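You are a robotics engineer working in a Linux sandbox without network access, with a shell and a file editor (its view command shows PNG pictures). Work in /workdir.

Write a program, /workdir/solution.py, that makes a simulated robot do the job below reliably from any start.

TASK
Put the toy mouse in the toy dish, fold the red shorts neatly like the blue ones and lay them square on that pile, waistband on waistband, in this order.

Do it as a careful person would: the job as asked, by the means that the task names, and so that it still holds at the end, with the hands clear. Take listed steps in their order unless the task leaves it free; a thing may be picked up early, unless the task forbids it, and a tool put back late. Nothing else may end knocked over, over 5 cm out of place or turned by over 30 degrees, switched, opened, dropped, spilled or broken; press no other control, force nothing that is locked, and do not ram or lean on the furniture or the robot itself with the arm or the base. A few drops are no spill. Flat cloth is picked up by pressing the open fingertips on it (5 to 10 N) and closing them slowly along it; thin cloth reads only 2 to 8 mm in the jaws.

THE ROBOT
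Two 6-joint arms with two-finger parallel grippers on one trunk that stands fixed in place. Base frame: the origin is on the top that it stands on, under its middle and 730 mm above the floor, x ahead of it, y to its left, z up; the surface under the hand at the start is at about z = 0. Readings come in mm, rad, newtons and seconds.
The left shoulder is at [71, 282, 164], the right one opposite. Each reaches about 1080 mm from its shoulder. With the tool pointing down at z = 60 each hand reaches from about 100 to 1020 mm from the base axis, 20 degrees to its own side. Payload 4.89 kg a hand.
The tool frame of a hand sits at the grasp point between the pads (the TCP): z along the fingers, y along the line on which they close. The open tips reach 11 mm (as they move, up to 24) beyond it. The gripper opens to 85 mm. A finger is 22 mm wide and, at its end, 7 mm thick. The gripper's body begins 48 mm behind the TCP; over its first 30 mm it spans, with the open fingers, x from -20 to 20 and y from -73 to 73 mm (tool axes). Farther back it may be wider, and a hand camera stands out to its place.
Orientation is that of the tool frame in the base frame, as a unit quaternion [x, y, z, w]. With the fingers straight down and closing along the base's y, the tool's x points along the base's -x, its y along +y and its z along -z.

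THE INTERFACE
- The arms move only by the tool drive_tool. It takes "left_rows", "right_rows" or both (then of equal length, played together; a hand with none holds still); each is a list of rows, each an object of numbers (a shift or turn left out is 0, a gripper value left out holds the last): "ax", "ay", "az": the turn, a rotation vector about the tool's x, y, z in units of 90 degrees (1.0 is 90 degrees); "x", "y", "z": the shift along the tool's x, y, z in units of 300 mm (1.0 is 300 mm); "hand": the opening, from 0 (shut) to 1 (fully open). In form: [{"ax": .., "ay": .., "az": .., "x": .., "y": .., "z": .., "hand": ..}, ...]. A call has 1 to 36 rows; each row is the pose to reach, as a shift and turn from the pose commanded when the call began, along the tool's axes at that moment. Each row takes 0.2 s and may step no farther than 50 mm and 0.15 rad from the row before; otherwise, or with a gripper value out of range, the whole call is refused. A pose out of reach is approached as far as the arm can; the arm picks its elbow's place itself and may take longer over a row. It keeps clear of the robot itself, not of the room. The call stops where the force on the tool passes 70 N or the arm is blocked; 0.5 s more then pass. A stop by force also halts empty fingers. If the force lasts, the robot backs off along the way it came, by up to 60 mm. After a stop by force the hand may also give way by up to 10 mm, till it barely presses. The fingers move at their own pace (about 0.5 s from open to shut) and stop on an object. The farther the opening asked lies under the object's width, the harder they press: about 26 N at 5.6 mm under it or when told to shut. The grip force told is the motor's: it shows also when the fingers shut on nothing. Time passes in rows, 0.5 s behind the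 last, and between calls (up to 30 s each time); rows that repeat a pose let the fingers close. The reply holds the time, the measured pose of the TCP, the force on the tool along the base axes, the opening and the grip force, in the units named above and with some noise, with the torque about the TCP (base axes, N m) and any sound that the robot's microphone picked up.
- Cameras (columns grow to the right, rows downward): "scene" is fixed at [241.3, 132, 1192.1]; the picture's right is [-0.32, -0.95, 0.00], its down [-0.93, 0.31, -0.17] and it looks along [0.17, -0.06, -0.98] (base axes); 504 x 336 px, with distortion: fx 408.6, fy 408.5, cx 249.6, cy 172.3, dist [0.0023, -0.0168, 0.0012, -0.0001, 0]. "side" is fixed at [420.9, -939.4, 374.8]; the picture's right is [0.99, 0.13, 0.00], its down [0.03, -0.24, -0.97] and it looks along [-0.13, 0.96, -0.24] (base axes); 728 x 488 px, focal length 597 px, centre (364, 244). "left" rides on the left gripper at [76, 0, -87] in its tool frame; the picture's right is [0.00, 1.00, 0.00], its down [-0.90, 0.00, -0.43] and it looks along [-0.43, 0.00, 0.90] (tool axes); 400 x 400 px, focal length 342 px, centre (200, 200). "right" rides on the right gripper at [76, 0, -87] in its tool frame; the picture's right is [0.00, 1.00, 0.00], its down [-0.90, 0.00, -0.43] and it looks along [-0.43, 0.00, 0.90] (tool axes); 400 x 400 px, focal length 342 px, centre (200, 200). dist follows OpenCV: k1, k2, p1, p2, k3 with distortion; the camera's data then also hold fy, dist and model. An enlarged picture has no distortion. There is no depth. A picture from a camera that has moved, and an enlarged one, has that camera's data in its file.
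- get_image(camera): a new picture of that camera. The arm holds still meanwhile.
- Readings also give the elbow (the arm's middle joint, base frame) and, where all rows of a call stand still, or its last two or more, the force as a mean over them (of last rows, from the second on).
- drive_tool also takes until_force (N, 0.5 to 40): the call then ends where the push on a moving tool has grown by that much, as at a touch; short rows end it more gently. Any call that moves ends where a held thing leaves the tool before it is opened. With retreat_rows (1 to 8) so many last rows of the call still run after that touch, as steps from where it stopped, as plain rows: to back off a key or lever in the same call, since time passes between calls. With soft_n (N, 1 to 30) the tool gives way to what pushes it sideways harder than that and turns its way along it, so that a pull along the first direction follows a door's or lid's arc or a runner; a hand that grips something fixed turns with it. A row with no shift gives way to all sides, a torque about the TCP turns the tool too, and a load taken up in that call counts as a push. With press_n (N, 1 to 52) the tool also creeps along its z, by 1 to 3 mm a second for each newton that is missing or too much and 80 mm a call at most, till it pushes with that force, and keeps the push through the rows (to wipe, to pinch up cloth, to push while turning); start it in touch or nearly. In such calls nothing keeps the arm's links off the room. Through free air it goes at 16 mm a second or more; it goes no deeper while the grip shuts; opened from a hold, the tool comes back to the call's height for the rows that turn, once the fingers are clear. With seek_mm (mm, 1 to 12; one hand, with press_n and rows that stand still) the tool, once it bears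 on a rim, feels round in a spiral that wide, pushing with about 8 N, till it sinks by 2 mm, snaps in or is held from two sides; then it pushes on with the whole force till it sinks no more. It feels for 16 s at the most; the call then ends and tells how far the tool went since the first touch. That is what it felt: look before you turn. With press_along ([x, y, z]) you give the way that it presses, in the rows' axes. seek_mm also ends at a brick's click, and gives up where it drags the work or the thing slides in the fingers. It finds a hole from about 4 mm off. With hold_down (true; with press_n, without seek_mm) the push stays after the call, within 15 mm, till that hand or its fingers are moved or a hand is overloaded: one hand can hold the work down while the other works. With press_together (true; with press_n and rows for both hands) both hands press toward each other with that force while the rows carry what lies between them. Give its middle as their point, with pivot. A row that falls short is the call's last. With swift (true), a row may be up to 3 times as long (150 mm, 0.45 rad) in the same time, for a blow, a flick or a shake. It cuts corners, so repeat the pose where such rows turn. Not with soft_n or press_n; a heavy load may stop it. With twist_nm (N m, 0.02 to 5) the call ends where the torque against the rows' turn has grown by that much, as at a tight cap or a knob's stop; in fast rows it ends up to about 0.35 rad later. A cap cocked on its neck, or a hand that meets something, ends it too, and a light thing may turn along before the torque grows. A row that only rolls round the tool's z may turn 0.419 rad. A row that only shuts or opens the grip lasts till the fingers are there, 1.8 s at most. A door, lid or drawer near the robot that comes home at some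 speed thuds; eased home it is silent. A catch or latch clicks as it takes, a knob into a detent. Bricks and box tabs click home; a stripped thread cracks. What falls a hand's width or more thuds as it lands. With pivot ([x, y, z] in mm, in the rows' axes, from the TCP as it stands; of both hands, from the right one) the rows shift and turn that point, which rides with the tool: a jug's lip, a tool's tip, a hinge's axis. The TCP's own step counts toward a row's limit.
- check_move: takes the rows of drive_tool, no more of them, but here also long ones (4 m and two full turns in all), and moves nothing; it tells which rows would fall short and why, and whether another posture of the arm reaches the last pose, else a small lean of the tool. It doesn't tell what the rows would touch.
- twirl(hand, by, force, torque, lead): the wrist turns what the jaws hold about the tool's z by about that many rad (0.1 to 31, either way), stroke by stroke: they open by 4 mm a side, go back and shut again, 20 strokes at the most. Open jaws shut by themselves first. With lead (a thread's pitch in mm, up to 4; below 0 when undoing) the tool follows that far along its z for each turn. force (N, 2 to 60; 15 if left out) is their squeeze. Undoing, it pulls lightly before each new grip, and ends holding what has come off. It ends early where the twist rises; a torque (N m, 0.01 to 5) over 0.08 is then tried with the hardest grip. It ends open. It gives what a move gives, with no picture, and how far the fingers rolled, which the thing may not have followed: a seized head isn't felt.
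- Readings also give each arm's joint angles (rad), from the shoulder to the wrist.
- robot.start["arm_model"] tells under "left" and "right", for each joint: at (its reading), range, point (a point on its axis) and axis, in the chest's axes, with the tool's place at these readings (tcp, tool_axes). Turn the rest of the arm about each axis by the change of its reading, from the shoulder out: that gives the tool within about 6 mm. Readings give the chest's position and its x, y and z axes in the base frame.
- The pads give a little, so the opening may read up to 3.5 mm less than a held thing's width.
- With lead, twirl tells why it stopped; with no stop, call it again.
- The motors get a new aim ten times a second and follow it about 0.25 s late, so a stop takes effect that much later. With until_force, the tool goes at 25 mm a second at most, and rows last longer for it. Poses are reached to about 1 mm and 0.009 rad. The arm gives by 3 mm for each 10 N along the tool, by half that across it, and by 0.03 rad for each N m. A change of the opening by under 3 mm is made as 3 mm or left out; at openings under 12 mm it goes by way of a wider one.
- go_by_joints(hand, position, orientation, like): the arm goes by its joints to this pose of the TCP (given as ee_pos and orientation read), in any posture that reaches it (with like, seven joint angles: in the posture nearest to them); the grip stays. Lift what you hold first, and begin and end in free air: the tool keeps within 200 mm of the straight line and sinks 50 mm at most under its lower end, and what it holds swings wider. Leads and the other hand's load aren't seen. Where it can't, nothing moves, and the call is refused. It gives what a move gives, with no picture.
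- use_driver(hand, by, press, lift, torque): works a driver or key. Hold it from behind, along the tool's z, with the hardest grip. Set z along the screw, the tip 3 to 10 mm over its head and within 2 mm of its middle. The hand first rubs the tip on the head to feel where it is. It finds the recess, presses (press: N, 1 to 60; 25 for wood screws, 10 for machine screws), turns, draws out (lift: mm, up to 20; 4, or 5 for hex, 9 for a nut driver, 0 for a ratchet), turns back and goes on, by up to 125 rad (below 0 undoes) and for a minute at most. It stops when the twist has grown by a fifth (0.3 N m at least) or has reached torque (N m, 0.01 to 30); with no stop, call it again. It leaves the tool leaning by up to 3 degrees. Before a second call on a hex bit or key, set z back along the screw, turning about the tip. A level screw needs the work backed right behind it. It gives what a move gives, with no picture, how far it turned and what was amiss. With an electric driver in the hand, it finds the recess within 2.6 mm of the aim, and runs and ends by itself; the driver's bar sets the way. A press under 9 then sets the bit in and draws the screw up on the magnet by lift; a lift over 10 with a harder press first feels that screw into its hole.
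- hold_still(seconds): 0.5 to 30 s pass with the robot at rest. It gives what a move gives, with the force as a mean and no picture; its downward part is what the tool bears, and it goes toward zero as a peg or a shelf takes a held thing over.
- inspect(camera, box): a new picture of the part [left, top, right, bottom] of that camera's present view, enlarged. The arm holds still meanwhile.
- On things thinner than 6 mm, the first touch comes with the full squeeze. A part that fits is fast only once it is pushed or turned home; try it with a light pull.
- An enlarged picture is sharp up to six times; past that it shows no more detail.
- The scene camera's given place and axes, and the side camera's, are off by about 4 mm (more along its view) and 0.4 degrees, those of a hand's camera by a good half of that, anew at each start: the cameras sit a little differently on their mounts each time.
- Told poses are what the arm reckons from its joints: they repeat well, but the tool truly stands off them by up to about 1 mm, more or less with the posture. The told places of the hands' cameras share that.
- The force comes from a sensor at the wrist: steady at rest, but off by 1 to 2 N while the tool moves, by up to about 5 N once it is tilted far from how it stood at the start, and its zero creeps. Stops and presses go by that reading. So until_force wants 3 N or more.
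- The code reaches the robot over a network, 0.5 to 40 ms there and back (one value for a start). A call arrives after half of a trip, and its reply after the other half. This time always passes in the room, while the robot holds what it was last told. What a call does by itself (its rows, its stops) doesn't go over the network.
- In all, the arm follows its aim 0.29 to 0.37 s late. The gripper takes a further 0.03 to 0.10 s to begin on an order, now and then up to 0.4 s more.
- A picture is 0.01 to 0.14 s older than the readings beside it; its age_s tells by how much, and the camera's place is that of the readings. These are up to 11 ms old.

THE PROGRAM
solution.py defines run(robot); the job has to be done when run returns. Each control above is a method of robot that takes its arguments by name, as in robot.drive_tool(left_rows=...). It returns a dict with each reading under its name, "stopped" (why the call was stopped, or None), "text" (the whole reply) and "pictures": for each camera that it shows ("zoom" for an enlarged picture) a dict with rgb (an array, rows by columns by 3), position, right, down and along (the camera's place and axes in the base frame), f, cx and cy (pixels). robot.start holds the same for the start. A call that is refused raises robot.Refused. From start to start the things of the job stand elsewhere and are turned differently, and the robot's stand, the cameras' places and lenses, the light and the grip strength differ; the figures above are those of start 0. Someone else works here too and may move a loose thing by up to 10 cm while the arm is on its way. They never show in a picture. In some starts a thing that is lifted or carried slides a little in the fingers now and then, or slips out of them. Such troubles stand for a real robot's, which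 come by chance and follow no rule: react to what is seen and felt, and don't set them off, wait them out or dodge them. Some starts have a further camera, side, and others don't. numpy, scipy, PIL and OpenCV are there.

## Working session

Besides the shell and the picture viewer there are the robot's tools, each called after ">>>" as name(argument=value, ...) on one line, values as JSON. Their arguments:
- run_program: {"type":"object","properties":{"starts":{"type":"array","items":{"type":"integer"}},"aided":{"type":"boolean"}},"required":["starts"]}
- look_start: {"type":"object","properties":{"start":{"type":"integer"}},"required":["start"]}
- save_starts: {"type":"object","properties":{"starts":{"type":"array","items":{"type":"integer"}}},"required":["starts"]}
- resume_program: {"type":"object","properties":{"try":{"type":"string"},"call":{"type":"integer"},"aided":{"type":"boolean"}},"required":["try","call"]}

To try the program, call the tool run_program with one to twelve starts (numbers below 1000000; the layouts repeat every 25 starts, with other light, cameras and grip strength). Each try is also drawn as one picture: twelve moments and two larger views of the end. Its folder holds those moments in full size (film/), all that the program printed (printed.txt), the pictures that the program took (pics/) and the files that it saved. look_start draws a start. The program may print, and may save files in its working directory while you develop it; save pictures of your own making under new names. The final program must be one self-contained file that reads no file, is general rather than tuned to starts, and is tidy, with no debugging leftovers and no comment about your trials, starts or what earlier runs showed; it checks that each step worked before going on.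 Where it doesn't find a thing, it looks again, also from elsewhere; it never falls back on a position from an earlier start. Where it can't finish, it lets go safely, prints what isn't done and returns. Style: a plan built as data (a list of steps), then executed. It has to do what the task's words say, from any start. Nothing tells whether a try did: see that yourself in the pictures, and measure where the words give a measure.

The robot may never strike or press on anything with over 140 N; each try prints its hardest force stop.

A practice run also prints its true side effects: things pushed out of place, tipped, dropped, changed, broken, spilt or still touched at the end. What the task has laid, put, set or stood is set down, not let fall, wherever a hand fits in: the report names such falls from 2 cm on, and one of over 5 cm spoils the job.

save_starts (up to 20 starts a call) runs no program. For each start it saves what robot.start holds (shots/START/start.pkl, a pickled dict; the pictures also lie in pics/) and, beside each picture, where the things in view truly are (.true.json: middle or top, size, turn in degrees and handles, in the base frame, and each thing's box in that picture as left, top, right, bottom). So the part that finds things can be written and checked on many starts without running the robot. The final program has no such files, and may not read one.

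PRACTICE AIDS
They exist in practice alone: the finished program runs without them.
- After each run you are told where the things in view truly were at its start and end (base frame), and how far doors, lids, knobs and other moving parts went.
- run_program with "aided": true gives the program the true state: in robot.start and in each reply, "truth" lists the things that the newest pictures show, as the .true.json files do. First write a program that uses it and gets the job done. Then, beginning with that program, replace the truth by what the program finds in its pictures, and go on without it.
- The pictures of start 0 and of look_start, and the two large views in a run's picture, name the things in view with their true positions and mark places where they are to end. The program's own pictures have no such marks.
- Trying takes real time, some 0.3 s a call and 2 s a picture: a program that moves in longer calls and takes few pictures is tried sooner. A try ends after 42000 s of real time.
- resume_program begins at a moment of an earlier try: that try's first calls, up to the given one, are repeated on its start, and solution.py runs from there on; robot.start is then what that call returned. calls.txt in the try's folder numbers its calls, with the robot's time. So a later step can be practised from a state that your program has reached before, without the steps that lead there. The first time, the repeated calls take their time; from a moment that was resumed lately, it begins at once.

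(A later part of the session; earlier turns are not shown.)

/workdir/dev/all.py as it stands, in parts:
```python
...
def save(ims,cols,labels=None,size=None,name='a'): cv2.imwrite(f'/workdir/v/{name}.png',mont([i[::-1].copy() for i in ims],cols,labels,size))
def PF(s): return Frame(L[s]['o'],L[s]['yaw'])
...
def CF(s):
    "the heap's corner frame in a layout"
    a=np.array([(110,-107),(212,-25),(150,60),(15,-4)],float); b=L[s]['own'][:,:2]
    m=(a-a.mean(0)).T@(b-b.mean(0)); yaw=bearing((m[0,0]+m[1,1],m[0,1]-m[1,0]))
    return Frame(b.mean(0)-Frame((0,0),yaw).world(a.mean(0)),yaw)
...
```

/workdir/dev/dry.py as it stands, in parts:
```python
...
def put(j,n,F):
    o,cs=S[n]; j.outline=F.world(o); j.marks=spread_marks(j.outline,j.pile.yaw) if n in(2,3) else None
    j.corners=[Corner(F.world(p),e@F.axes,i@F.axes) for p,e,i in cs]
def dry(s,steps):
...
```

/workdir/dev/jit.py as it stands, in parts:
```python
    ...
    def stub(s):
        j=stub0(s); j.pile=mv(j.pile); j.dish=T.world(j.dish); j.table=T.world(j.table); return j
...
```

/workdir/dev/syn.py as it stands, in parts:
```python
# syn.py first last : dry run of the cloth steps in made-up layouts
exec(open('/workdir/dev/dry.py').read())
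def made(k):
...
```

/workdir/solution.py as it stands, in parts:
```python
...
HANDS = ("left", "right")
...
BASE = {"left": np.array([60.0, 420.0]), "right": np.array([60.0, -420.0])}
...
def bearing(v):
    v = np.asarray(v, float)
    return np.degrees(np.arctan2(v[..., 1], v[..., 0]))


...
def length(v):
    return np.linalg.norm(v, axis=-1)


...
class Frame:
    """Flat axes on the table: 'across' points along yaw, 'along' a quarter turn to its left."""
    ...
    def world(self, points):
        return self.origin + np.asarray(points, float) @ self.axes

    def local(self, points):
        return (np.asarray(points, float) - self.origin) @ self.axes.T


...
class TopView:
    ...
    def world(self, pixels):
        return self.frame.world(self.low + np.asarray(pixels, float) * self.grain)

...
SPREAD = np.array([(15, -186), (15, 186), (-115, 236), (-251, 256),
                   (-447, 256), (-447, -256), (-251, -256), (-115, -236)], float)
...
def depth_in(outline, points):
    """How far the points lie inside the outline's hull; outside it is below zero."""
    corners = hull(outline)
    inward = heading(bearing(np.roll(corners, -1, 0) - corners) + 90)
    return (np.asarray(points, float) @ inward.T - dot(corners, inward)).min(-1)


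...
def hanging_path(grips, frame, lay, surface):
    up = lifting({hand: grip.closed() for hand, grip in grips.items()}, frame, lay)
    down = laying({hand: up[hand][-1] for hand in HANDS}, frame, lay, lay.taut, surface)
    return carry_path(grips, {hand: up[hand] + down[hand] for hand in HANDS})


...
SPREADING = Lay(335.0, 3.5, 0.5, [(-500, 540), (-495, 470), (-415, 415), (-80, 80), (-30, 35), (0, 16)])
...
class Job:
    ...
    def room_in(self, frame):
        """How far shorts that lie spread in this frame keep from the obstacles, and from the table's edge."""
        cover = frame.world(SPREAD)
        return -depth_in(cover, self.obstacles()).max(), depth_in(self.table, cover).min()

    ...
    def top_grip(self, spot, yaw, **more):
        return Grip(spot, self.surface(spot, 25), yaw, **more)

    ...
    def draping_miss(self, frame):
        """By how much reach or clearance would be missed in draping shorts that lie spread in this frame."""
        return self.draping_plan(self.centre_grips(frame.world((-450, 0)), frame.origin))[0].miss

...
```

```bash
cd /workdir && cat > dev/syn2.py <<'E'
# feasibility maps of spreading places in made-up far-left layouts
exec(open('/workdir/dev/dry.py').read())
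def scene(k):
    g=np.random.default_rng(k); s=int(g.integers(25)); P=PF(s); robot=P.local((0,0))+g.uniform(-50,50,2); yaw=P.yaw+g.uniform(-5,5)
    if k%3==0: robot=np.array([g.uniform(-420,-250),g.uniform(-830,-400)]); yaw=g.uniform(-10,12)
    pile=Frame(-Frame((0,0),yaw).world(robot),yaw); C=CF(s); heap=Frame(pile.world(P.local(C.origin)),C.yaw-P.yaw+yaw)
    while 1:
        d=pile.world((g.uniform(80,430),g.uniform(-720,-540)))
        if min(length(d-b) for b in (BASE['left'],BASE['right'],(0,0)))>200: break
    far=g.uniform(390,480); j=stub(4)
    j.pile=pile; j.dish=Frame(d,g.uniform(0,180)).world([(-75,-55),(75,-55),(75,55),(-75,55)])
    j.table=pile.world([(far,330),(far-880,330),(far-880,-1240),(far,-1240)]); put(j,1,heap)
    return j
if sys.argv[0].endswith('syn2.py'):
  for k in map(int,sys.argv[1:]):
    j=scene(k); out=[]; posts=np.array([BASE['left'],BASE['right'],(0,0)])
    pair=[j.top_grip(c.point+13*c.edge+17*c.inward,bearing(c.inward)) for c in j.corners]
    for r,w,t in itertools.product(range(120,600,40),range(-1100,100,60),range(-60,61,20)):
        f=Frame(j.pile.world((r,w)),j.pile.yaw+t); a,b=j.room_in(f); c=-depth_in(f.world(SPREAD),posts).max()
        if a<8 or b<-20 or c<90: continue
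        grips=dict(zip(HANDS,sorted(pair,key=lambda g:-f.local(g.spot)[1])))
        out.append((r,w,t,a,b,c,hanging_path(grips,f,SPREADING,j.surface).miss,j.draping_miss(Frame(f.world((10,0)),f.yaw))))
    np.save('/tmp/feas%d.npy'%k,out); print(k,len(out),flush=True)
E
(OMP_NUM_THREADS=1 nohup python3 dev/syn2.py 3 6 15 18 12 24 27 30 33 36 39 42 45 48 51 54 57 > /tmp/syn2.txt 2>&1 &); sleep 5; cat /tmp/syn2.txt; cmp solution.py <(cat src/[a-y]_*.py) && echo clean
```

```text
clean
```

>>> run_program(starts=[1071,1096,1121,1050,1052,1056])

```text
start 1071: the program ran to its end; ended at 1112 s after 413 calls; force stops 0; side effects: clean shorts is still touched; picture: runs/075_start1071/film.png
truly, at the start (base frame, mm): toy mouse middle [503.0, 955.0, 45.0], turned 127.0 degrees; toy dish top [512.0, 166.0, 4.0], turned 119.0 degrees; red shorts middle [368.0, 549.0, 34.0], its own corners (two of the hem, then the upper outer ends) [[414.0, 542.0, 1.0], [395.0, 670.0, 1.0], [292.0, 661.0, 5.0], [276.0, 512.0, 2.0]], the middle of its top edge [342.0, 623.0, 1.0], 18% lying open; toy dish middle [512.0, 166.0, 15.0], turned 119.0 degrees; folded blue shorts middle [462.0, 954.0, 24.0], turned 3.0 degrees; folded blue shorts middle [475.0, 936.0, 8.0], turned 0.0 degrees
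truly, at the end (base frame, mm): toy mouse middle [515.0, 161.0, 17.0], turned -61.0 degrees; toy dish top [512.0, 166.0, 4.0], turned 119.0 degrees; red shorts middle [236.0, 460.0, 23.0], its own corners (two of the hem, then the upper outer ends) [[188.0, 552.0, 22.0], [179.0, 648.0, 2.0], [308.0, 325.0, 1.0], [287.0, 301.0, 8.0]], the middle of its top edge [346.0, 309.0, 26.0], 23% lying open; toy dish middle [512.0, 166.0, 15.0], turned 119.0 degrees
Could not bring both waist corners into view: no clear way for the arms.
Could not bring both waist corners into view: no clear way for the arms.
Could not bring both waist corners into view: no clear way for the arms.
Could not bring both waist corners into view: no clear way for the arms.
Could not bring both waist corners into view: a move ended short (out of reach).
Could not bring both waist corners into view: no clear way for the arms.
Stopped: no clear way for the arms.
Not done: fold the red shorts onto the pile.
Not done: check that the mouse has stayed in the dish.
The hands are not back at rest: no clear way for the arms.

start 1096: the program ran to its end; ended at 424 s after 224 calls; force stops 0; side effects: none; picture: runs/075_start1096/film.png
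truly, at the start (base frame, mm): toy mouse middle [503.0, 955.0, 45.0], turned 127.0 degrees; toy dish top [512.0, 166.0, 4.0], turned 119.0 degrees; red shorts middle [368.0, 549.0, 34.0], its own corners (two of the hem, then the upper outer ends) [[414.0, 542.0, 1.0], [395.0, 670.0, 1.0], [292.0, 661.0, 5.0], [276.0, 512.0, 2.0]], the middle of its top edge [342.0, 623.0, 1.0], 18% lying open; toy dish middle [512.0, 166.0, 15.0], turned 119.0 degrees
truly, at the end (base frame, mm): toy mouse middle [512.0, 167.0, 17.0], turned -61.0 degrees; toy dish top [512.0, 166.0, 4.0], turned 119.0 degrees; red shorts middle [450.0, 939.0, 42.0], its own corners (two of the hem, then the upper outer ends) [[596.0, 1014.0, 34.0], [584.0, 1036.0, 46.0], [490.0, 1087.0, 36.0], [451.0, 1064.0, 62.0]], the middle of its top edge [299.0, 1068.0, 35.0], 30% lying open; label feeder middle [384.0, -510.0, 40.0], turned 90.0 degrees; treat box middle [552.0, -555.0, 18.0], turned 93.0 degrees; toy fish middle [553.0, -465.0, 13.0], turned 175.0 degrees; catnip tin middle [655.0, -555.0, 20.0], turned 90.0 degrees

start 1121: the program ran to its end; ended at 386 s after 215 calls; force stops 0; side effects: none; picture: runs/075_start1121/film.png
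truly, at the start (base frame, mm): toy mouse middle [503.0, 955.0, 45.0], turned 127.0 degrees; toy dish top [512.0, 166.0, 4.0], turned 119.0 degrees; red shorts middle [368.0, 549.0, 34.0], its own corners (two of the hem, then the upper outer ends) [[414.0, 542.0, 1.0], [395.0, 670.0, 1.0], [292.0, 661.0, 5.0], [276.0, 512.0, 2.0]], the middle of its top edge [342.0, 623.0, 1.0], 18% lying open; toy dish middle [512.0, 166.0, 15.0], turned 119.0 degrees
truly, at the end (base frame, mm): toy mouse middle [508.0, 168.0, 17.0], turned -61.0 degrees; toy dish top [512.0, 166.0, 4.0], turned 119.0 degrees; red shorts middle [438.0, 941.0, 43.0], its own corners (two of the hem, then the upper outer ends) [[579.0, 1023.0, 33.0], [597.0, 1032.0, 39.0], [483.0, 1077.0, 38.0], [434.0, 1054.0, 57.0]], the middle of its top edge [304.0, 1069.0, 34.0], 29% lying open; label feeder middle [384.0, -510.0, 40.0], turned 90.0 degrees; treat box middle [552.0, -555.0, 18.0], turned 93.0 degrees; toy fish middle [553.0, -465.0, 13.0], turned 175.0 degrees; catnip tin middle [655.0, -555.0, 20.0], turned 90.0 degrees

start 1050: the program ran to its end; ended at 1006 s after 567 calls; force stops 0; side effects: none; picture: runs/075_start1050/film.png
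truly, at the start (base frame, mm): toy mouse middle [810.0, 319.0, 45.0], turned 82.0 degrees; toy dish top [243.0, -255.0, 4.0], turned 23.0 degrees; red shorts middle [377.0, 170.0, 34.0], its own corners (two of the hem, then the upper outer ends) [[398.0, 128.0, 1.0], [492.0, 218.0, 1.0], [425.0, 297.0, 5.0], [295.0, 224.0, 2.0]], the middle of its top edge [422.0, 234.0, 1.0], 18% lying open; folded blue shorts middle [780.0, 346.0, 24.0], turned -41.0 degrees; folded blue shorts middle [776.0, 325.0, 8.0], turned -44.0 degrees; toy dish middle [243.0, -255.0, 15.0], turned 23.0 degrees
truly, at the end (base frame, mm): toy mouse middle [242.0, -250.0, 17.0], turned -162.0 degrees; toy dish top [243.0, -255.0, 4.0], turned 23.0 degrees; red shorts middle [785.0, 300.0, 42.0], its own corners (two of the hem, then the upper outer ends) [[961.0, 272.0, 32.0], [949.0, 231.0, 44.0], [914.0, 357.0, 34.0], [869.0, 344.0, 57.0]], the middle of its top edge [790.0, 480.0, 48.0], 30% lying open
Could not lay the shorts leg on leg again: the right hand has no hold of the shorts.
Could not lay the shorts leg on leg again: the pile of blue shorts was not found.
Could not bring both waist corners into view: the left hand has no hold of the shorts.

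start 1052: the program ran to its end; ended at 285 s after 167 calls; force stops 0; side effects: none; picture: runs/075_start1052/film.png
truly, at the start (base frame, mm): toy mouse middle [659.0, 310.0, 45.0], turned 81.0 degrees; toy dish top [103.0, -188.0, 4.0], turned 58.0 degrees; red shorts middle [276.0, 151.0, 34.0], its own corners (two of the hem, then the upper outer ends) [[299.0, 111.0, 1.0], [388.0, 206.0, 1.0], [316.0, 281.0, 5.0], [191.0, 199.0, 2.0]], the middle of its top edge [317.0, 217.0, 1.0], 18% lying open; folded blue shorts middle [630.0, 338.0, 24.0], turned -43.0 degrees; folded blue shorts middle [627.0, 316.0, 8.0], turned -45.0 degrees
truly, at the end (base frame, mm): toy mouse middle [99.0, -192.0, 17.0], turned -122.0 degrees; toy dish top [103.0, -188.0, 4.0], turned 58.0 degrees; red shorts middle [607.0, 343.0, 42.0], its own corners (two of the hem, then the upper outer ends) [[776.0, 294.0, 38.0], [761.0, 294.0, 54.0], [744.0, 403.0, 34.0], [711.0, 395.0, 53.0]], the middle of its top edge [611.0, 523.0, 45.0], 29% lying open

start 1056: the program ran to its end; ended at 283 s after 167 calls; force stops 0; side effects: none; picture: runs/075_start1056/film.png
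truly, at the start (base frame, mm): toy mouse middle [761.0, 269.0, 45.0], turned 74.0 degrees; toy dish top [299.0, -300.0, 4.0], turned 53.0 degrees; red shorts middle [366.0, 142.0, 34.0], its own corners (two of the hem, then the upper outer ends) [[390.0, 102.0, 1.0], [476.0, 200.0, 1.0], [403.0, 273.0, 5.0], [279.0, 189.0, 2.0]], the middle of its top edge [405.0, 210.0, 1.0], 18% lying open; folded blue shorts middle [736.0, 301.0, 24.0], turned -50.0 degrees; folded blue shorts middle [725.0, 283.0, 8.0], turned -53.0 degrees
truly, at the end (base frame, mm): toy mouse middle [301.0, -298.0, 17.0], turned -142.0 degrees; toy dish top [299.0, -300.0, 4.0], turned 53.0 degrees; red shorts middle [715.0, 305.0, 42.0], its own corners (two of the hem, then the upper outer ends) [[869.0, 241.0, 36.0], [867.0, 218.0, 42.0], [859.0, 359.0, 38.0], [825.0, 364.0, 53.0]], the middle of its top edge [737.0, 496.0, 44.0], 30% lying open
```

```bash
cd /workdir && python3 dev/judge.py 3 75; cat dev/seq.py; cat runs/075_start1071/calls.txt | cut -c1-110 | sed -n 95,215p
```

```text
75 1050 r 50..372 w -21..249 size 322 x 270 band r 64..251 turn -0.1 crease 0.10
75 1052 r 3..302 w -1..272 size 299 x 273 band r 9..202 turn -0.7 crease 0.01
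75 1056 r 2..309 w 2..272 size 307 x 270 band r 2..192 turn 0.4 crease 0.00
75 1071 no shorts on the pile
75 1096 r 3..306 w -1..271 size 303 x 272 band r 3..198 turn 4.9 crease 0.00
75 1121 r -0..308 w 8..273 size 308 x 265 band r -0..195 turn 2.7 crease 0.00
# seq.py cols RUN:start.. : high looks of clean-build tries, in the true pile frame
exec(open('/workdir/dev/all.py').read())
cols=int(sys.argv[1]); px=min(440,1800//cols); ims=[];lab=[]
num=lambda n:int(n.split('/')[-1].split('_')[0])
for a in sys.argv[2:]:
    run,s=map(int,a.split(':')[:2]); f='/workdir/runs/%03d_start%d'%(run,s); pile=PF(s%25)
    lo,hi=map(int,a.split(':')[2].split('-')) if a.count(':')>1 else (45,9999)
    for z in sorted(glob.glob(f+'/pics/*.png'),key=num):
        if not lo<=num(z)<=hi or 'scene' in z or 'side' in z or 'zoom' in z: continue
        p=loadpic(z); p['hidden']=np.zeros(p['rgb'].shape[:2],np.uint8)
        if p['position'][2]<(600 if not os.environ.get('ALL') else 480): continue
        v=TopView([p],Frame(pile.world((150,-350)),0),1000,10.0,4); o=v.patches(v.red(),5000)
        if not len(o): continue
        if os.environ.get("GAP") and lab and 0<num(z)-prev<int(os.environ["GAP"]): prev=num(z); continue
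        prev=num(z)
        o=pile.local(o[0]); c=(o.min(0)+o.max(0))/2; half=np.ptp(o,axis=0).max()/2+40
        v=TopView([p],Frame(pile.world(c),pile.yaw-90),half,lambda g:6+32*np.clip(1+depth_in(pile.world(FOLDED),g)/40,0,1),2*half/px); im=img(v); im[~v.seen]//=2
        draw(im,v,pile.world([(0,0),(317,0),(317,278),(0,278)]),(255,255,255)); ims.append(im); lab.append('%d:%d'%(s,num(z)))
save(ims,cols,lab,(px,px))
95 187.5 s get_image
96 188.5 s drive_tool
97 189.5 s drive_tool
98 191.9 s drive_tool
99 193.4 s drive_tool
100 197.3 s drive_tool
101 198.2 s drive_tool
102 199.0 s drive_tool
103 200.4 s drive_tool
104 201.2 s drive_tool
105 202.1 s drive_tool
106 210.1 s drive_tool
107 211.1 s drive_tool
108 213.0 s drive_tool
109 214.2 s drive_tool
110 216.8 s drive_tool
111 217.7 s drive_tool
112 217.7 s get_image
113 222.3 s drive_tool
114 223.1 s drive_tool
115 223.2 s get_image
116 227.1 s drive_tool
117 227.9 s drive_tool
118 228.0 s get_image
119 232.0 s drive_tool
120 232.8 s drive_tool
121 232.8 s get_image
122 240.4 s drive_tool
123 243.6 s drive_tool
124 245.7 s drive_tool
125 245.7 s get_image
126 246.7 s drive_tool
127 247.7 s drive_tool
128 249.1 s drive_tool
129 250.6 s drive_tool
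130 251.8 s drive_tool
131 252.8 s drive_tool
132 254.0 s drive_tool
133 256.5 s drive_tool
134 257.3 s drive_tool
135 257.3 s get_image
136 263.5 s drive_tool
137 264.3 s drive_tool
138 264.3 s get_image
139 267.0 s drive_tool
140 267.8 s drive_tool
141 267.8 s get_image
142 270.6 s drive_tool
143 271.5 s drive_tool
144 271.5 s get_image
145 275.9 s drive_tool
146 276.7 s drive_tool
147 276.7 s get_image
148 282.4 s drive_tool
149 285.9 s drive_tool
150 288.0 s drive_tool
151 288.0 s get_image
152 288.1 s get_image
153 289.1 s drive_tool
154 290.1 s drive_tool
155 292.7 s drive_tool
156 294.1 s drive_tool
157 294.9 s drive_tool
158 296.1 s drive_tool
159 297.0 s drive_tool
160 298.0 s drive_tool
161 300.1 s drive_tool
162 301.1 s drive_tool
163 303.0 s drive_tool
164 304.4 s drive_tool
165 308.3 s drive_tool
166 316.2 s drive_tool
167 317.1 s drive_tool
168 318.1 s drive_tool
169 319.3 s drive_tool
170 324.5 s drive_tool
171 325.3 s drive_tool
172 325.3 s get_image
173 327.9 s drive_tool
174 328.7 s drive_tool
175 328.7 s get_image
176 331.6 s drive_tool
177 332.4 s drive_tool
178 332.5 s get_image
179 338.1 s drive_tool
180 341.4 s drive_tool
181 343.3 s drive_tool
182 343.3 s get_image
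183 343.4 s get_image
184 344.4 s drive_tool
185 345.4 s drive_tool
186 346.4 s drive_tool
187 347.4 s drive_tool
188 349.3 s drive_tool
189 351.3 s drive_tool
190 352.1 s drive_tool
191 353.3 s drive_tool
192 354.1 s drive_tool
193 355.1 s drive_tool
194 357.2 s drive_tool
195 358.2 s drive_tool
196 360.8 s drive_tool
197 362.2 s drive_tool
198 365.2 s drive_tool
199 370.6 s drive_tool
200 371.7 s drive_tool
201 372.9 s drive_tool
202 377.9 s drive_tool
203 378.7 s drive_tool
204 378.7 s get_image
205 381.3 s drive_tool
206 382.1 s drive_tool
207 382.2 s get_image
208 384.7 s drive_tool
209 385.5 s drive_tool
210 385.6 s get_image
211 389.0 s drive_tool
212 390.7 s drive_tool
213 390.7 s get_image
214 393.3 s drive_tool
215 394.1 s drive_tool
```

View /workdir/runs/075_start1071/film.png

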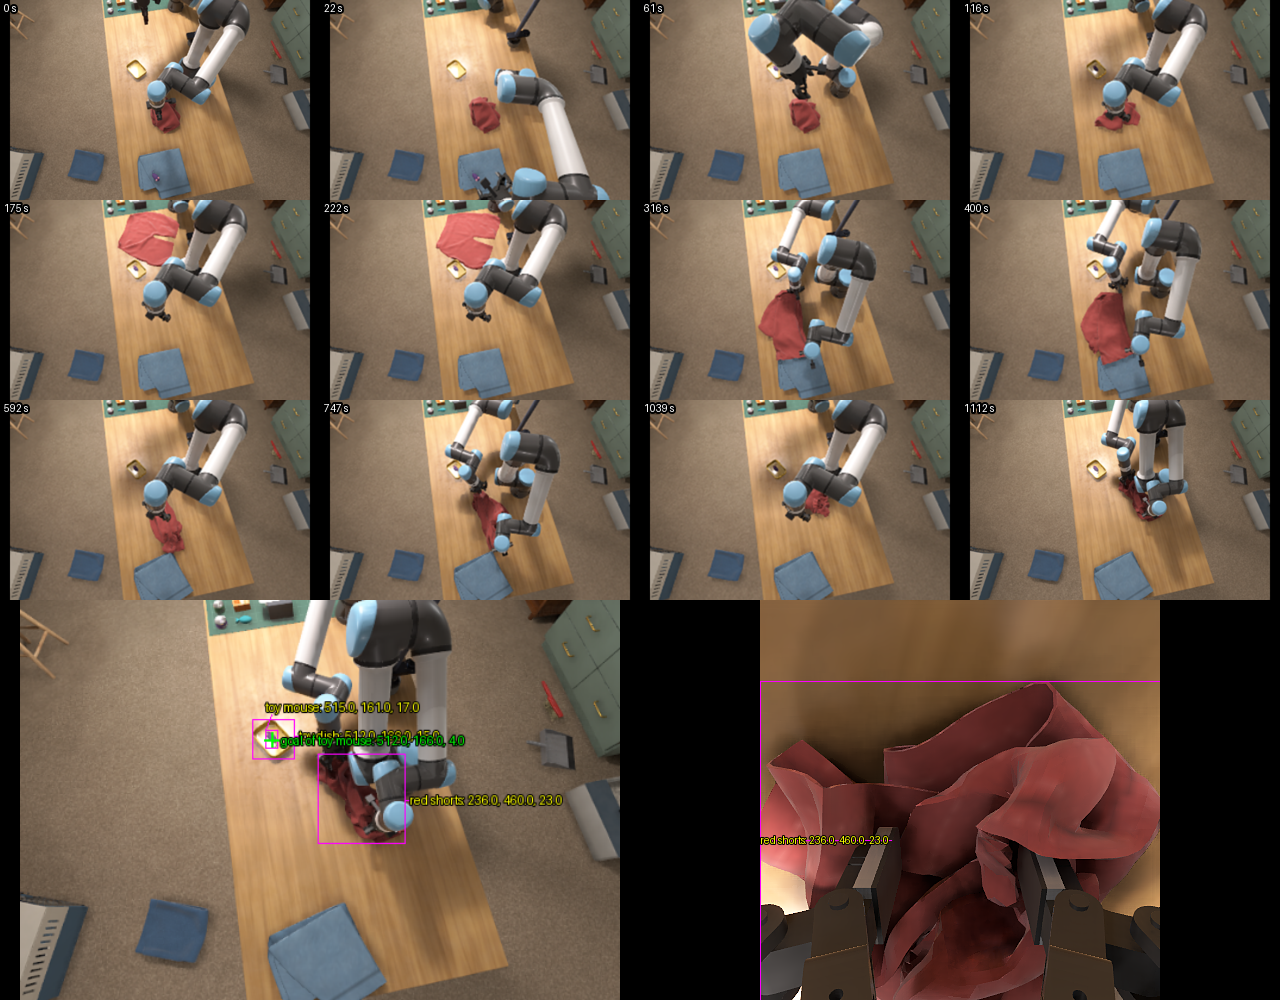

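```bash
cd /workdir && pkill -f dev/syn; cat /tmp/syn2.txt | tr '\n' ';'; GAP=6 python3 dev/seq.py 5 75:1071:135-290 75:1050:60-330
```

```text
3 101;6 11;15 148;18 10;12 139;24 45;27 122;30 72;33 63;36 103;39 86;42 317;45 89;48 56;51 85;54 141;57 197;
```

View /workdir/v/a.png

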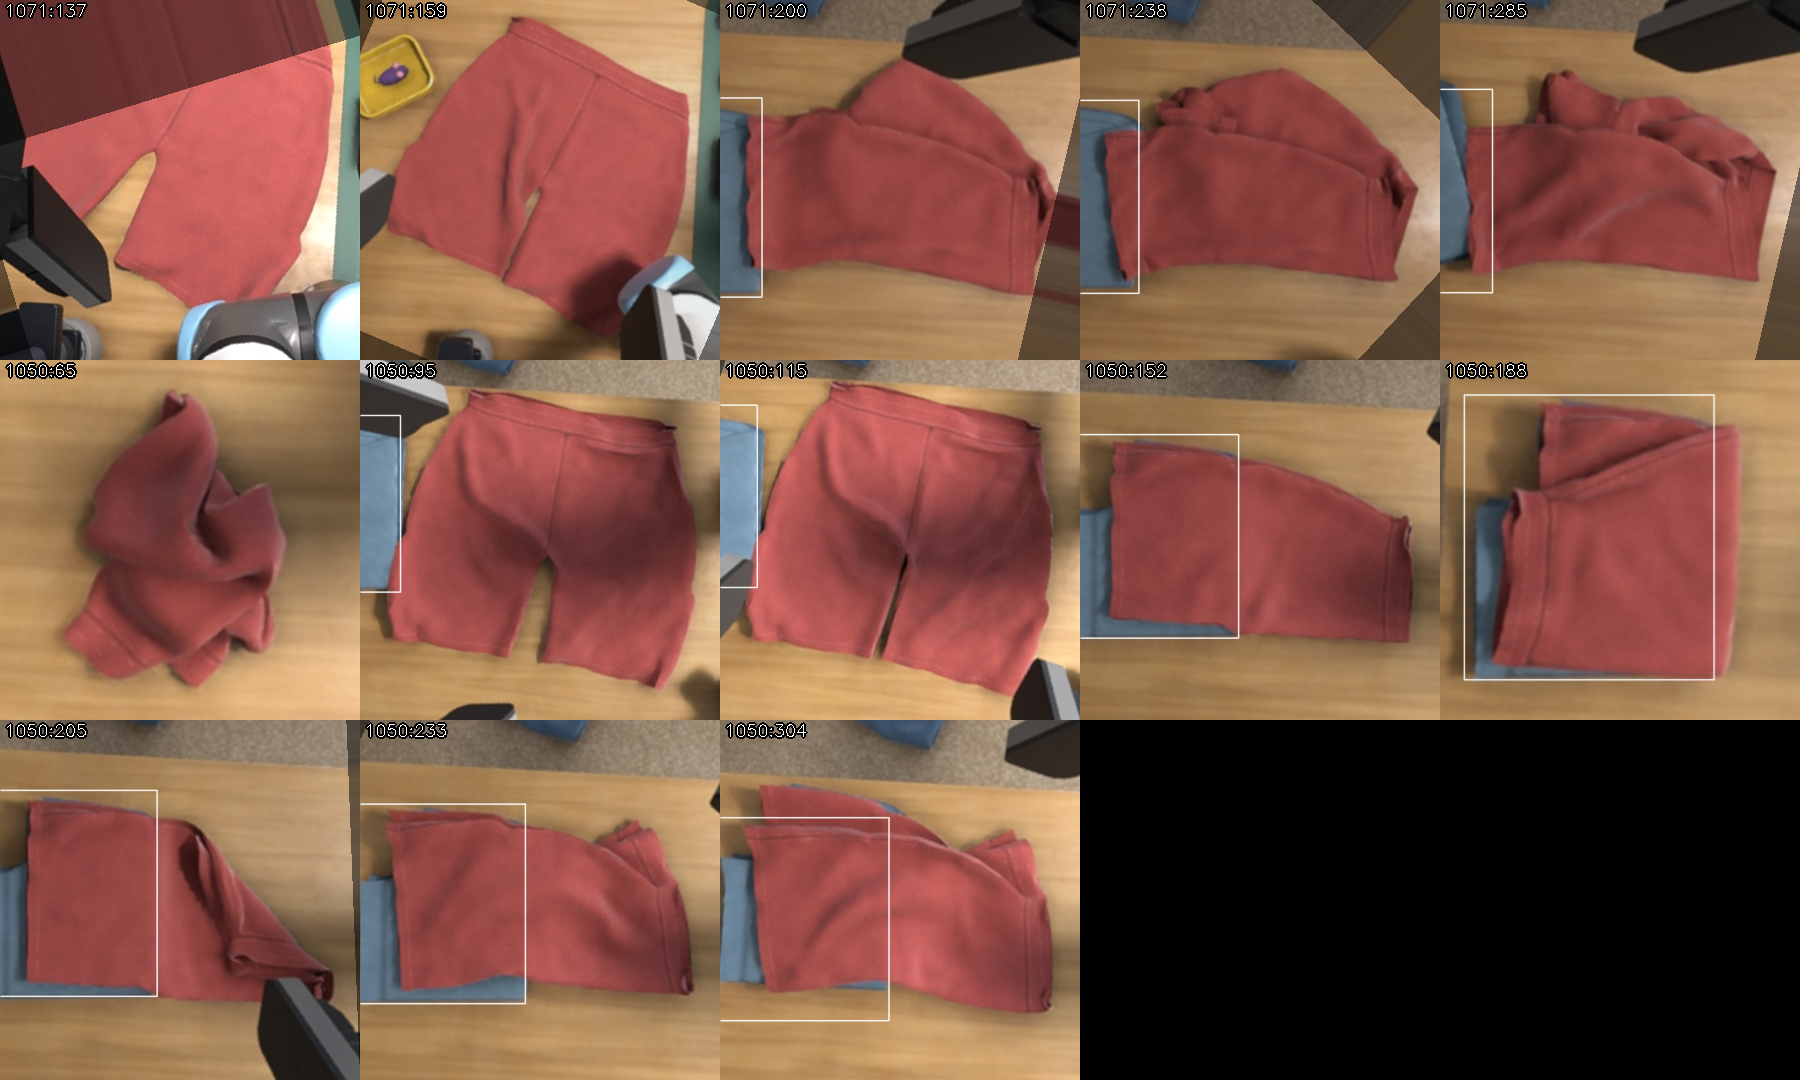

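```bash
cd /workdir && python3 dev/judge.py 3 75 >/dev/null; cat dev/res.sh dev/rs.sh dev/rsm.py dev/xl2.py dev/xl3.py dev/xl4.py; sed -n 118,175p runs/075_start1050/calls.txt | tr '\n' ';'; ls runs/075_start1050/pics/*.png | sed 's/.*\///' | tr '\n' ' '
```

```text
#!/bin/bash
# res.sh RUN START <<'E' def exp(j,a): ... E
{ python3 /workdir/dev/rsm.py $1 $2; cat; cat <<'F'
def body(j,a):
    restore(j); out=traced(j); tell_release(j); j.last_seen[PILE]=j.pile.world((150,130)); j.last_seen[SHORTS]=j.pile.world((150,0)); j.last_seen[DISH]=middle(j.dish)
    try: exp(j,a)
    finally: finish(j,out)
F
} | /workdir/dev/full.sh x | tail -2
#!/bin/bash
# rectified zoom(s) + side pictures of the last run
cd /workdir; python3 dev/rect.py L "${PAT:-*zoom}" "$@"; python3 -c "
import sys,glob;sys.path.insert(0,'dev')
from mont import *
r=sorted(glob.glob('runs/*'))[-1]
a=cv2.imread('v/a.png'); s=[cv2.imread(f) for f in sorted(glob.glob(r+'/pics/*side.png'))]
if s:
    s=mont(s,1 if len(s)<3 else 2); k=min(1,a.shape[0]/s.shape[0]); s=cv2.resize(s,None,fx=k,fy=k,interpolation=cv2.INTER_AREA)
    o=np.zeros((a.shape[0],a.shape[1]+s.shape[1],3),np.uint8); o[:,:a.shape[1]]=a; o[:s.shape[0],a.shape[1]:]=s; cv2.imwrite('v/a.png',o)"
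tail -4 $(ls -d runs/* | tail -1)/calls.txt | tr '\n' ';'
# rsm.py RUN START : prints python that restores the job's knowledge
exec(open('/workdir/dev/all.py').read())
d=load(int(sys.argv[1]),int(sys.argv[2]))
print("def restore(j):\n    j.pile=Frame(%s,%.2f); j.dish=np.array(%s); j.table=np.array(%s)"%(np.round(d['pile'][0],1).tolist(),d['pile'][1],d['dish'].round(1).tolist(),d['table'].round(1).tolist()))

# ---- experiment helpers
import time,pickle,sys
np.set_printoptions(precision=1, suppress=True, linewidth=200)
A=lambda *a: np.array(a,float)
T0=time.time(); D={}; LOG=open('log.txt','w')
def log(*a): print(*a,file=LOG,flush=True)
def truth(a,name): return [t for t in a.readings.get('truth',[]) if t['name']==name]
def red(a,F,out=print):
    t=truth(a,'red shorts')
    if t:
        t=t[0]; f=lambda p:np.r_[F.local(p[:2]),p[2]].round().astype(int).tolist()
        out('red: own',[f(p) for p in t['own_corners']],'neck',f(t['neck']),'top',t['top_z'],'open',t['lies_open'])
def variant(robot):
    p=robot.start.get('pictures') or {}
    return {'scene':1,'zoom':2,'side':3}.get(next(iter(p),None),0)
def keep(name,obj):
    for p in obj['pics']: p['png']=cv2.imencode('.webp',p.pop('rgb'),[cv2.IMWRITE_WEBP_QUALITY,101])[1]
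    pickle.dump(obj,open(name+'.pkl','wb'))
def watch(j):
    "log every call, keep every picture"
    a=j.arms; note=a.note; D['pics']=[]; D['job']={}; n=[0]
    def noted(r):
        note(r); n[0]+=1; f=sys._getframe(1); names=[]
        while f and f.f_code.co_name!='run': names.append(f.f_code.co_name); f=f.f_back
        names=[x for x in names if x not in('play','follow','move','<lambda>')]
        log(n[0],'t%.1f(%d)'%(a.readings['time_s'],time.time()-T0),'<'.join(names[:3]),(r.get('stopped') or '')[:60],*[f"| {h[0]} {a.measured(h).round().astype(int).tolist()} F{a.force(h)} o{a.opening(h)}" for h in HANDS])
        if 'short' in r.get('text',''): log('TEXT',r['text'][:300].replace('\n',' '))
        return r
    a.note=noted
    for name in('picture','enlarged'):
        def wrapped(*args,fn=getattr(j.eyes,name)):
            p=fn(*args); f=sys._getframe(1); names=[]
            while f and f.f_code.co_name!='run': names.append(f.f_code.co_name); f=f.f_back
            t=truth(a,'red shorts')
            D['pics'].append(dict({k:v for k,v in p.items() if k!='hidden'},hid=(np.packbits(p['hidden']),p['hidden'].shape),call=n[0],by=names,truth=t[0] if t else None))
            if j.pile: red(a,j.pile,log)
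            return p
        setattr(j.eyes,name,wrapped)
def done(j):
    D.update(pile=j.pile and (j.pile.origin,j.pile.yaw),dish=j.dish,table=j.table); keep('data',D)
    print('real %d s'%(time.time()-T0))
def run(robot):
    import traceback
    j=Job(robot); watch(j)
    try: body(j,j.arms)
    except Exception as t:
        log(traceback.format_exc()); print('FAILED',repr(t)[:150],[f.name for f in traceback.extract_tb(t.__traceback__)][2:])
    done(j)
def mouse(j):
    j.survey()
    for k in range(4):
        if j.mouse_is_in_dish(): break
        try: j.move_mouse()
        except Trouble as t: print('trouble',t)
ORIGINS=np.array([[569, 349], [509, 372], [419, 344], [515, 484], [204, 228], [212, 402], [528, 333], [537, 326], [391, 193], [257, 248], [340, 263], [536, 417], [521, 448], [498, 372], [466, 410], [430, 400], [388, 332], [505, 467], [258, 190], [411, 224], [481, 509], [311, 807], [320, 178], [414, 193], [339, 188]])
def layout(j): return int(np.argmin(length(ORIGINS-j.pile.origin)))
def report(j,tag):
    t=truth(j.arms,'red shorts')
    if t:
        t=t[0]; f=lambda p:'%d,%d'%tuple(j.pile.local(p[:2]))
        print(tag,'own',*[f(p) for p in t['own_corners']],'neck',f(t['neck']),'top %d open %.2f'%(t['top_z'],t['lies_open']))
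def tell_release(j):
    rel=j.pincher.release; a=j.arms
    def release(h,*k,**kk): log('RELEASE',h,[a.opening(x) for x in HANDS],'span %.0f'%length(a.aim['left'][:2]-a.aim['right'][:2])); rel(h,*k,**kk)
    j.pincher.release=release
def shot(j,tag,cam,target=None,half=120):
    p=j.eyes.picture(cam)
    if target is not None: p=j.eyes.enlarged(p,np.array(target[:2]),half)
    D['pics'][-1]['tag']=tag

# ---- traced real run
_real_run=run
def traced(j):
    out=[]
    def wrap_step(st):
        def act(job):
            out.append(st.act.__name__[:6]+st.act.__name__[10:12]); log('STEP',st.act.__name__); st.act(job)
        return st._replace(act=act)
    PLAN[:]=[t._replace(steps=[wrap_step(s) for s in t.steps],remedies=[wrap_step(s) for s in t.remedies]) for t in PLAN]
    pinch=j.pincher.pinch
    def pinched(grips,posed):
        pinch(grips,posed); out.append('('+' '.join('%s%.1f'%(h[0],j.arms.opening(h)) for h in grips)+')')
    j.pincher.pinch=pinched
    carry=j.pincher.carry
    def carried(path,first,last,held,**k):
        try: carry(path,first,last,held,**k)
        finally:
            if len(held)==2: out.append('[%.1f %.1f]'%tuple(j.arms.opening(h) for h in held))
    j.pincher.carry=carried
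    return out
def finish(j,out):
    print(*out)
    if j.outline is not None:
        o=j.pile.local(j.outline); print('L%d r %d..%d w %d..%d t%d'%(layout(j),o[:,0].min(),o[:,0].max(),o[:,1].min(),o[:,1].max(),j.arms.readings['time_s']))
def body(j,a):
    global Job
    out=traced(j); tell_release(j); keepjob=Job
    Job_=Job
    class Job(Job_):
        def __new__(c,robot): return j
    try: _real_run(a.robot)
    finally: finish(j,out)
118 200.6 s drive_tool;119 202.1 s drive_tool;120 206.5 s drive_tool;121 213.5 s drive_tool;122 214.6 s drive_tool;123 216.8 s drive_tool;124 220.9 s drive_tool;125 221.8 s drive_tool;126 221.9 s get_image;127 226.4 s drive_tool;128 229.7 s drive_tool;129 231.9 s drive_tool;130 231.9 s get_image;131 232.0 s get_image;132 233.1 s drive_tool;133 234.2 s drive_tool;134 235.3 s drive_tool;135 237.3 s drive_tool;136 238.8 s drive_tool;137 241.9 s drive_tool;138 245.2 s drive_tool;139 246.3 s drive_tool;140 247.8 s drive_tool;141 249.7 s drive_tool;142 250.8 s drive_tool;143 252.1 s drive_tool;144 256.9 s drive_tool;145 258.4 s drive_tool;146 260.5 s drive_tool;147 262.6 s drive_tool;148 264.7 s drive_tool;149 266.8 s drive_tool;150 268.9 s drive_tool;151 271.4 s drive_tool;152 273.7 s drive_tool;153 275.5 s drive_tool;154 277.9 s drive_tool;155 279.0 s drive_tool;156 281.7 s drive_tool;157 282.6 s drive_tool;158 282.6 s get_image;159 282.7 s inspect;160 289.3 s drive_tool;161 292.5 s drive_tool;162 294.8 s drive_tool;163 294.8 s get_image;164 295.9 s drive_tool;165 297.1 s drive_tool;166 298.6 s drive_tool;167 300.1 s drive_tool;168 305.1 s drive_tool;169 306.6 s drive_tool;170 307.9 s drive_tool;171 311.7 s drive_tool;172 312.6 s drive_tool;173 312.7 s get_image;174 315.4 s drive_tool;175 316.3 s drive_tool;000_left.png 000_right.png 000_scene.png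 000_side.png 003_left.png 007_right.png 009_scene.png 010_scene.png 013_right.png 017_left.png 020_left.png 024_right.png 032_right.png 040_right.png 044_right.png 048_left.png 049_zoom.png 054_left.png 065_left.png 066_zoom.png 073_left.png 074_right.png 095_left.png 098_left.png 103_left.png 115_left.png 118_left.png 121_left.png 125_left.png 130_left.png 131_right.png 152_left.png 156_left.png 157_right.png 188_left.png 189_zoom.png 194_left.png 205_left.png 208_left.png 211_left.png 216_left.png 217_right.png 230_left.png 233_left.png 236_left.png 241_left.png 242_right.png 304_left.png 307_left.png 310_left.png 312_scene.png 315_left.png 318_left.png 321_left.png 324_left.png 327_left.png 330_right.png 334_right.png 337_left.png 340_left.png 345_left.png 348_left.png 351_left.png 356_left.png 357_right.png 369_left.png 372_left.png 376_left.png 377_right.png 391_left.png 394_left.png 397_left.png 402_left.png 403_right.png 430_left.png 433_left.png 437_left.png 438_right.png 461_left.png 466_left.png 467_right.png 487_left.png 491_left.png 495_left.png 496_right.png 508_left.png 512_left.png 516_left.png 517_right.png 531_left.png 535_left.png 539_left.png 549_left.png 552_left.png 555_left.png 558_left.png 561_left.png 566_left.png 567_right.png 578_left.png 582_left.png 583_right.png 611_left.png 612_zoom.png 615_right.png 619_right.png 
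```

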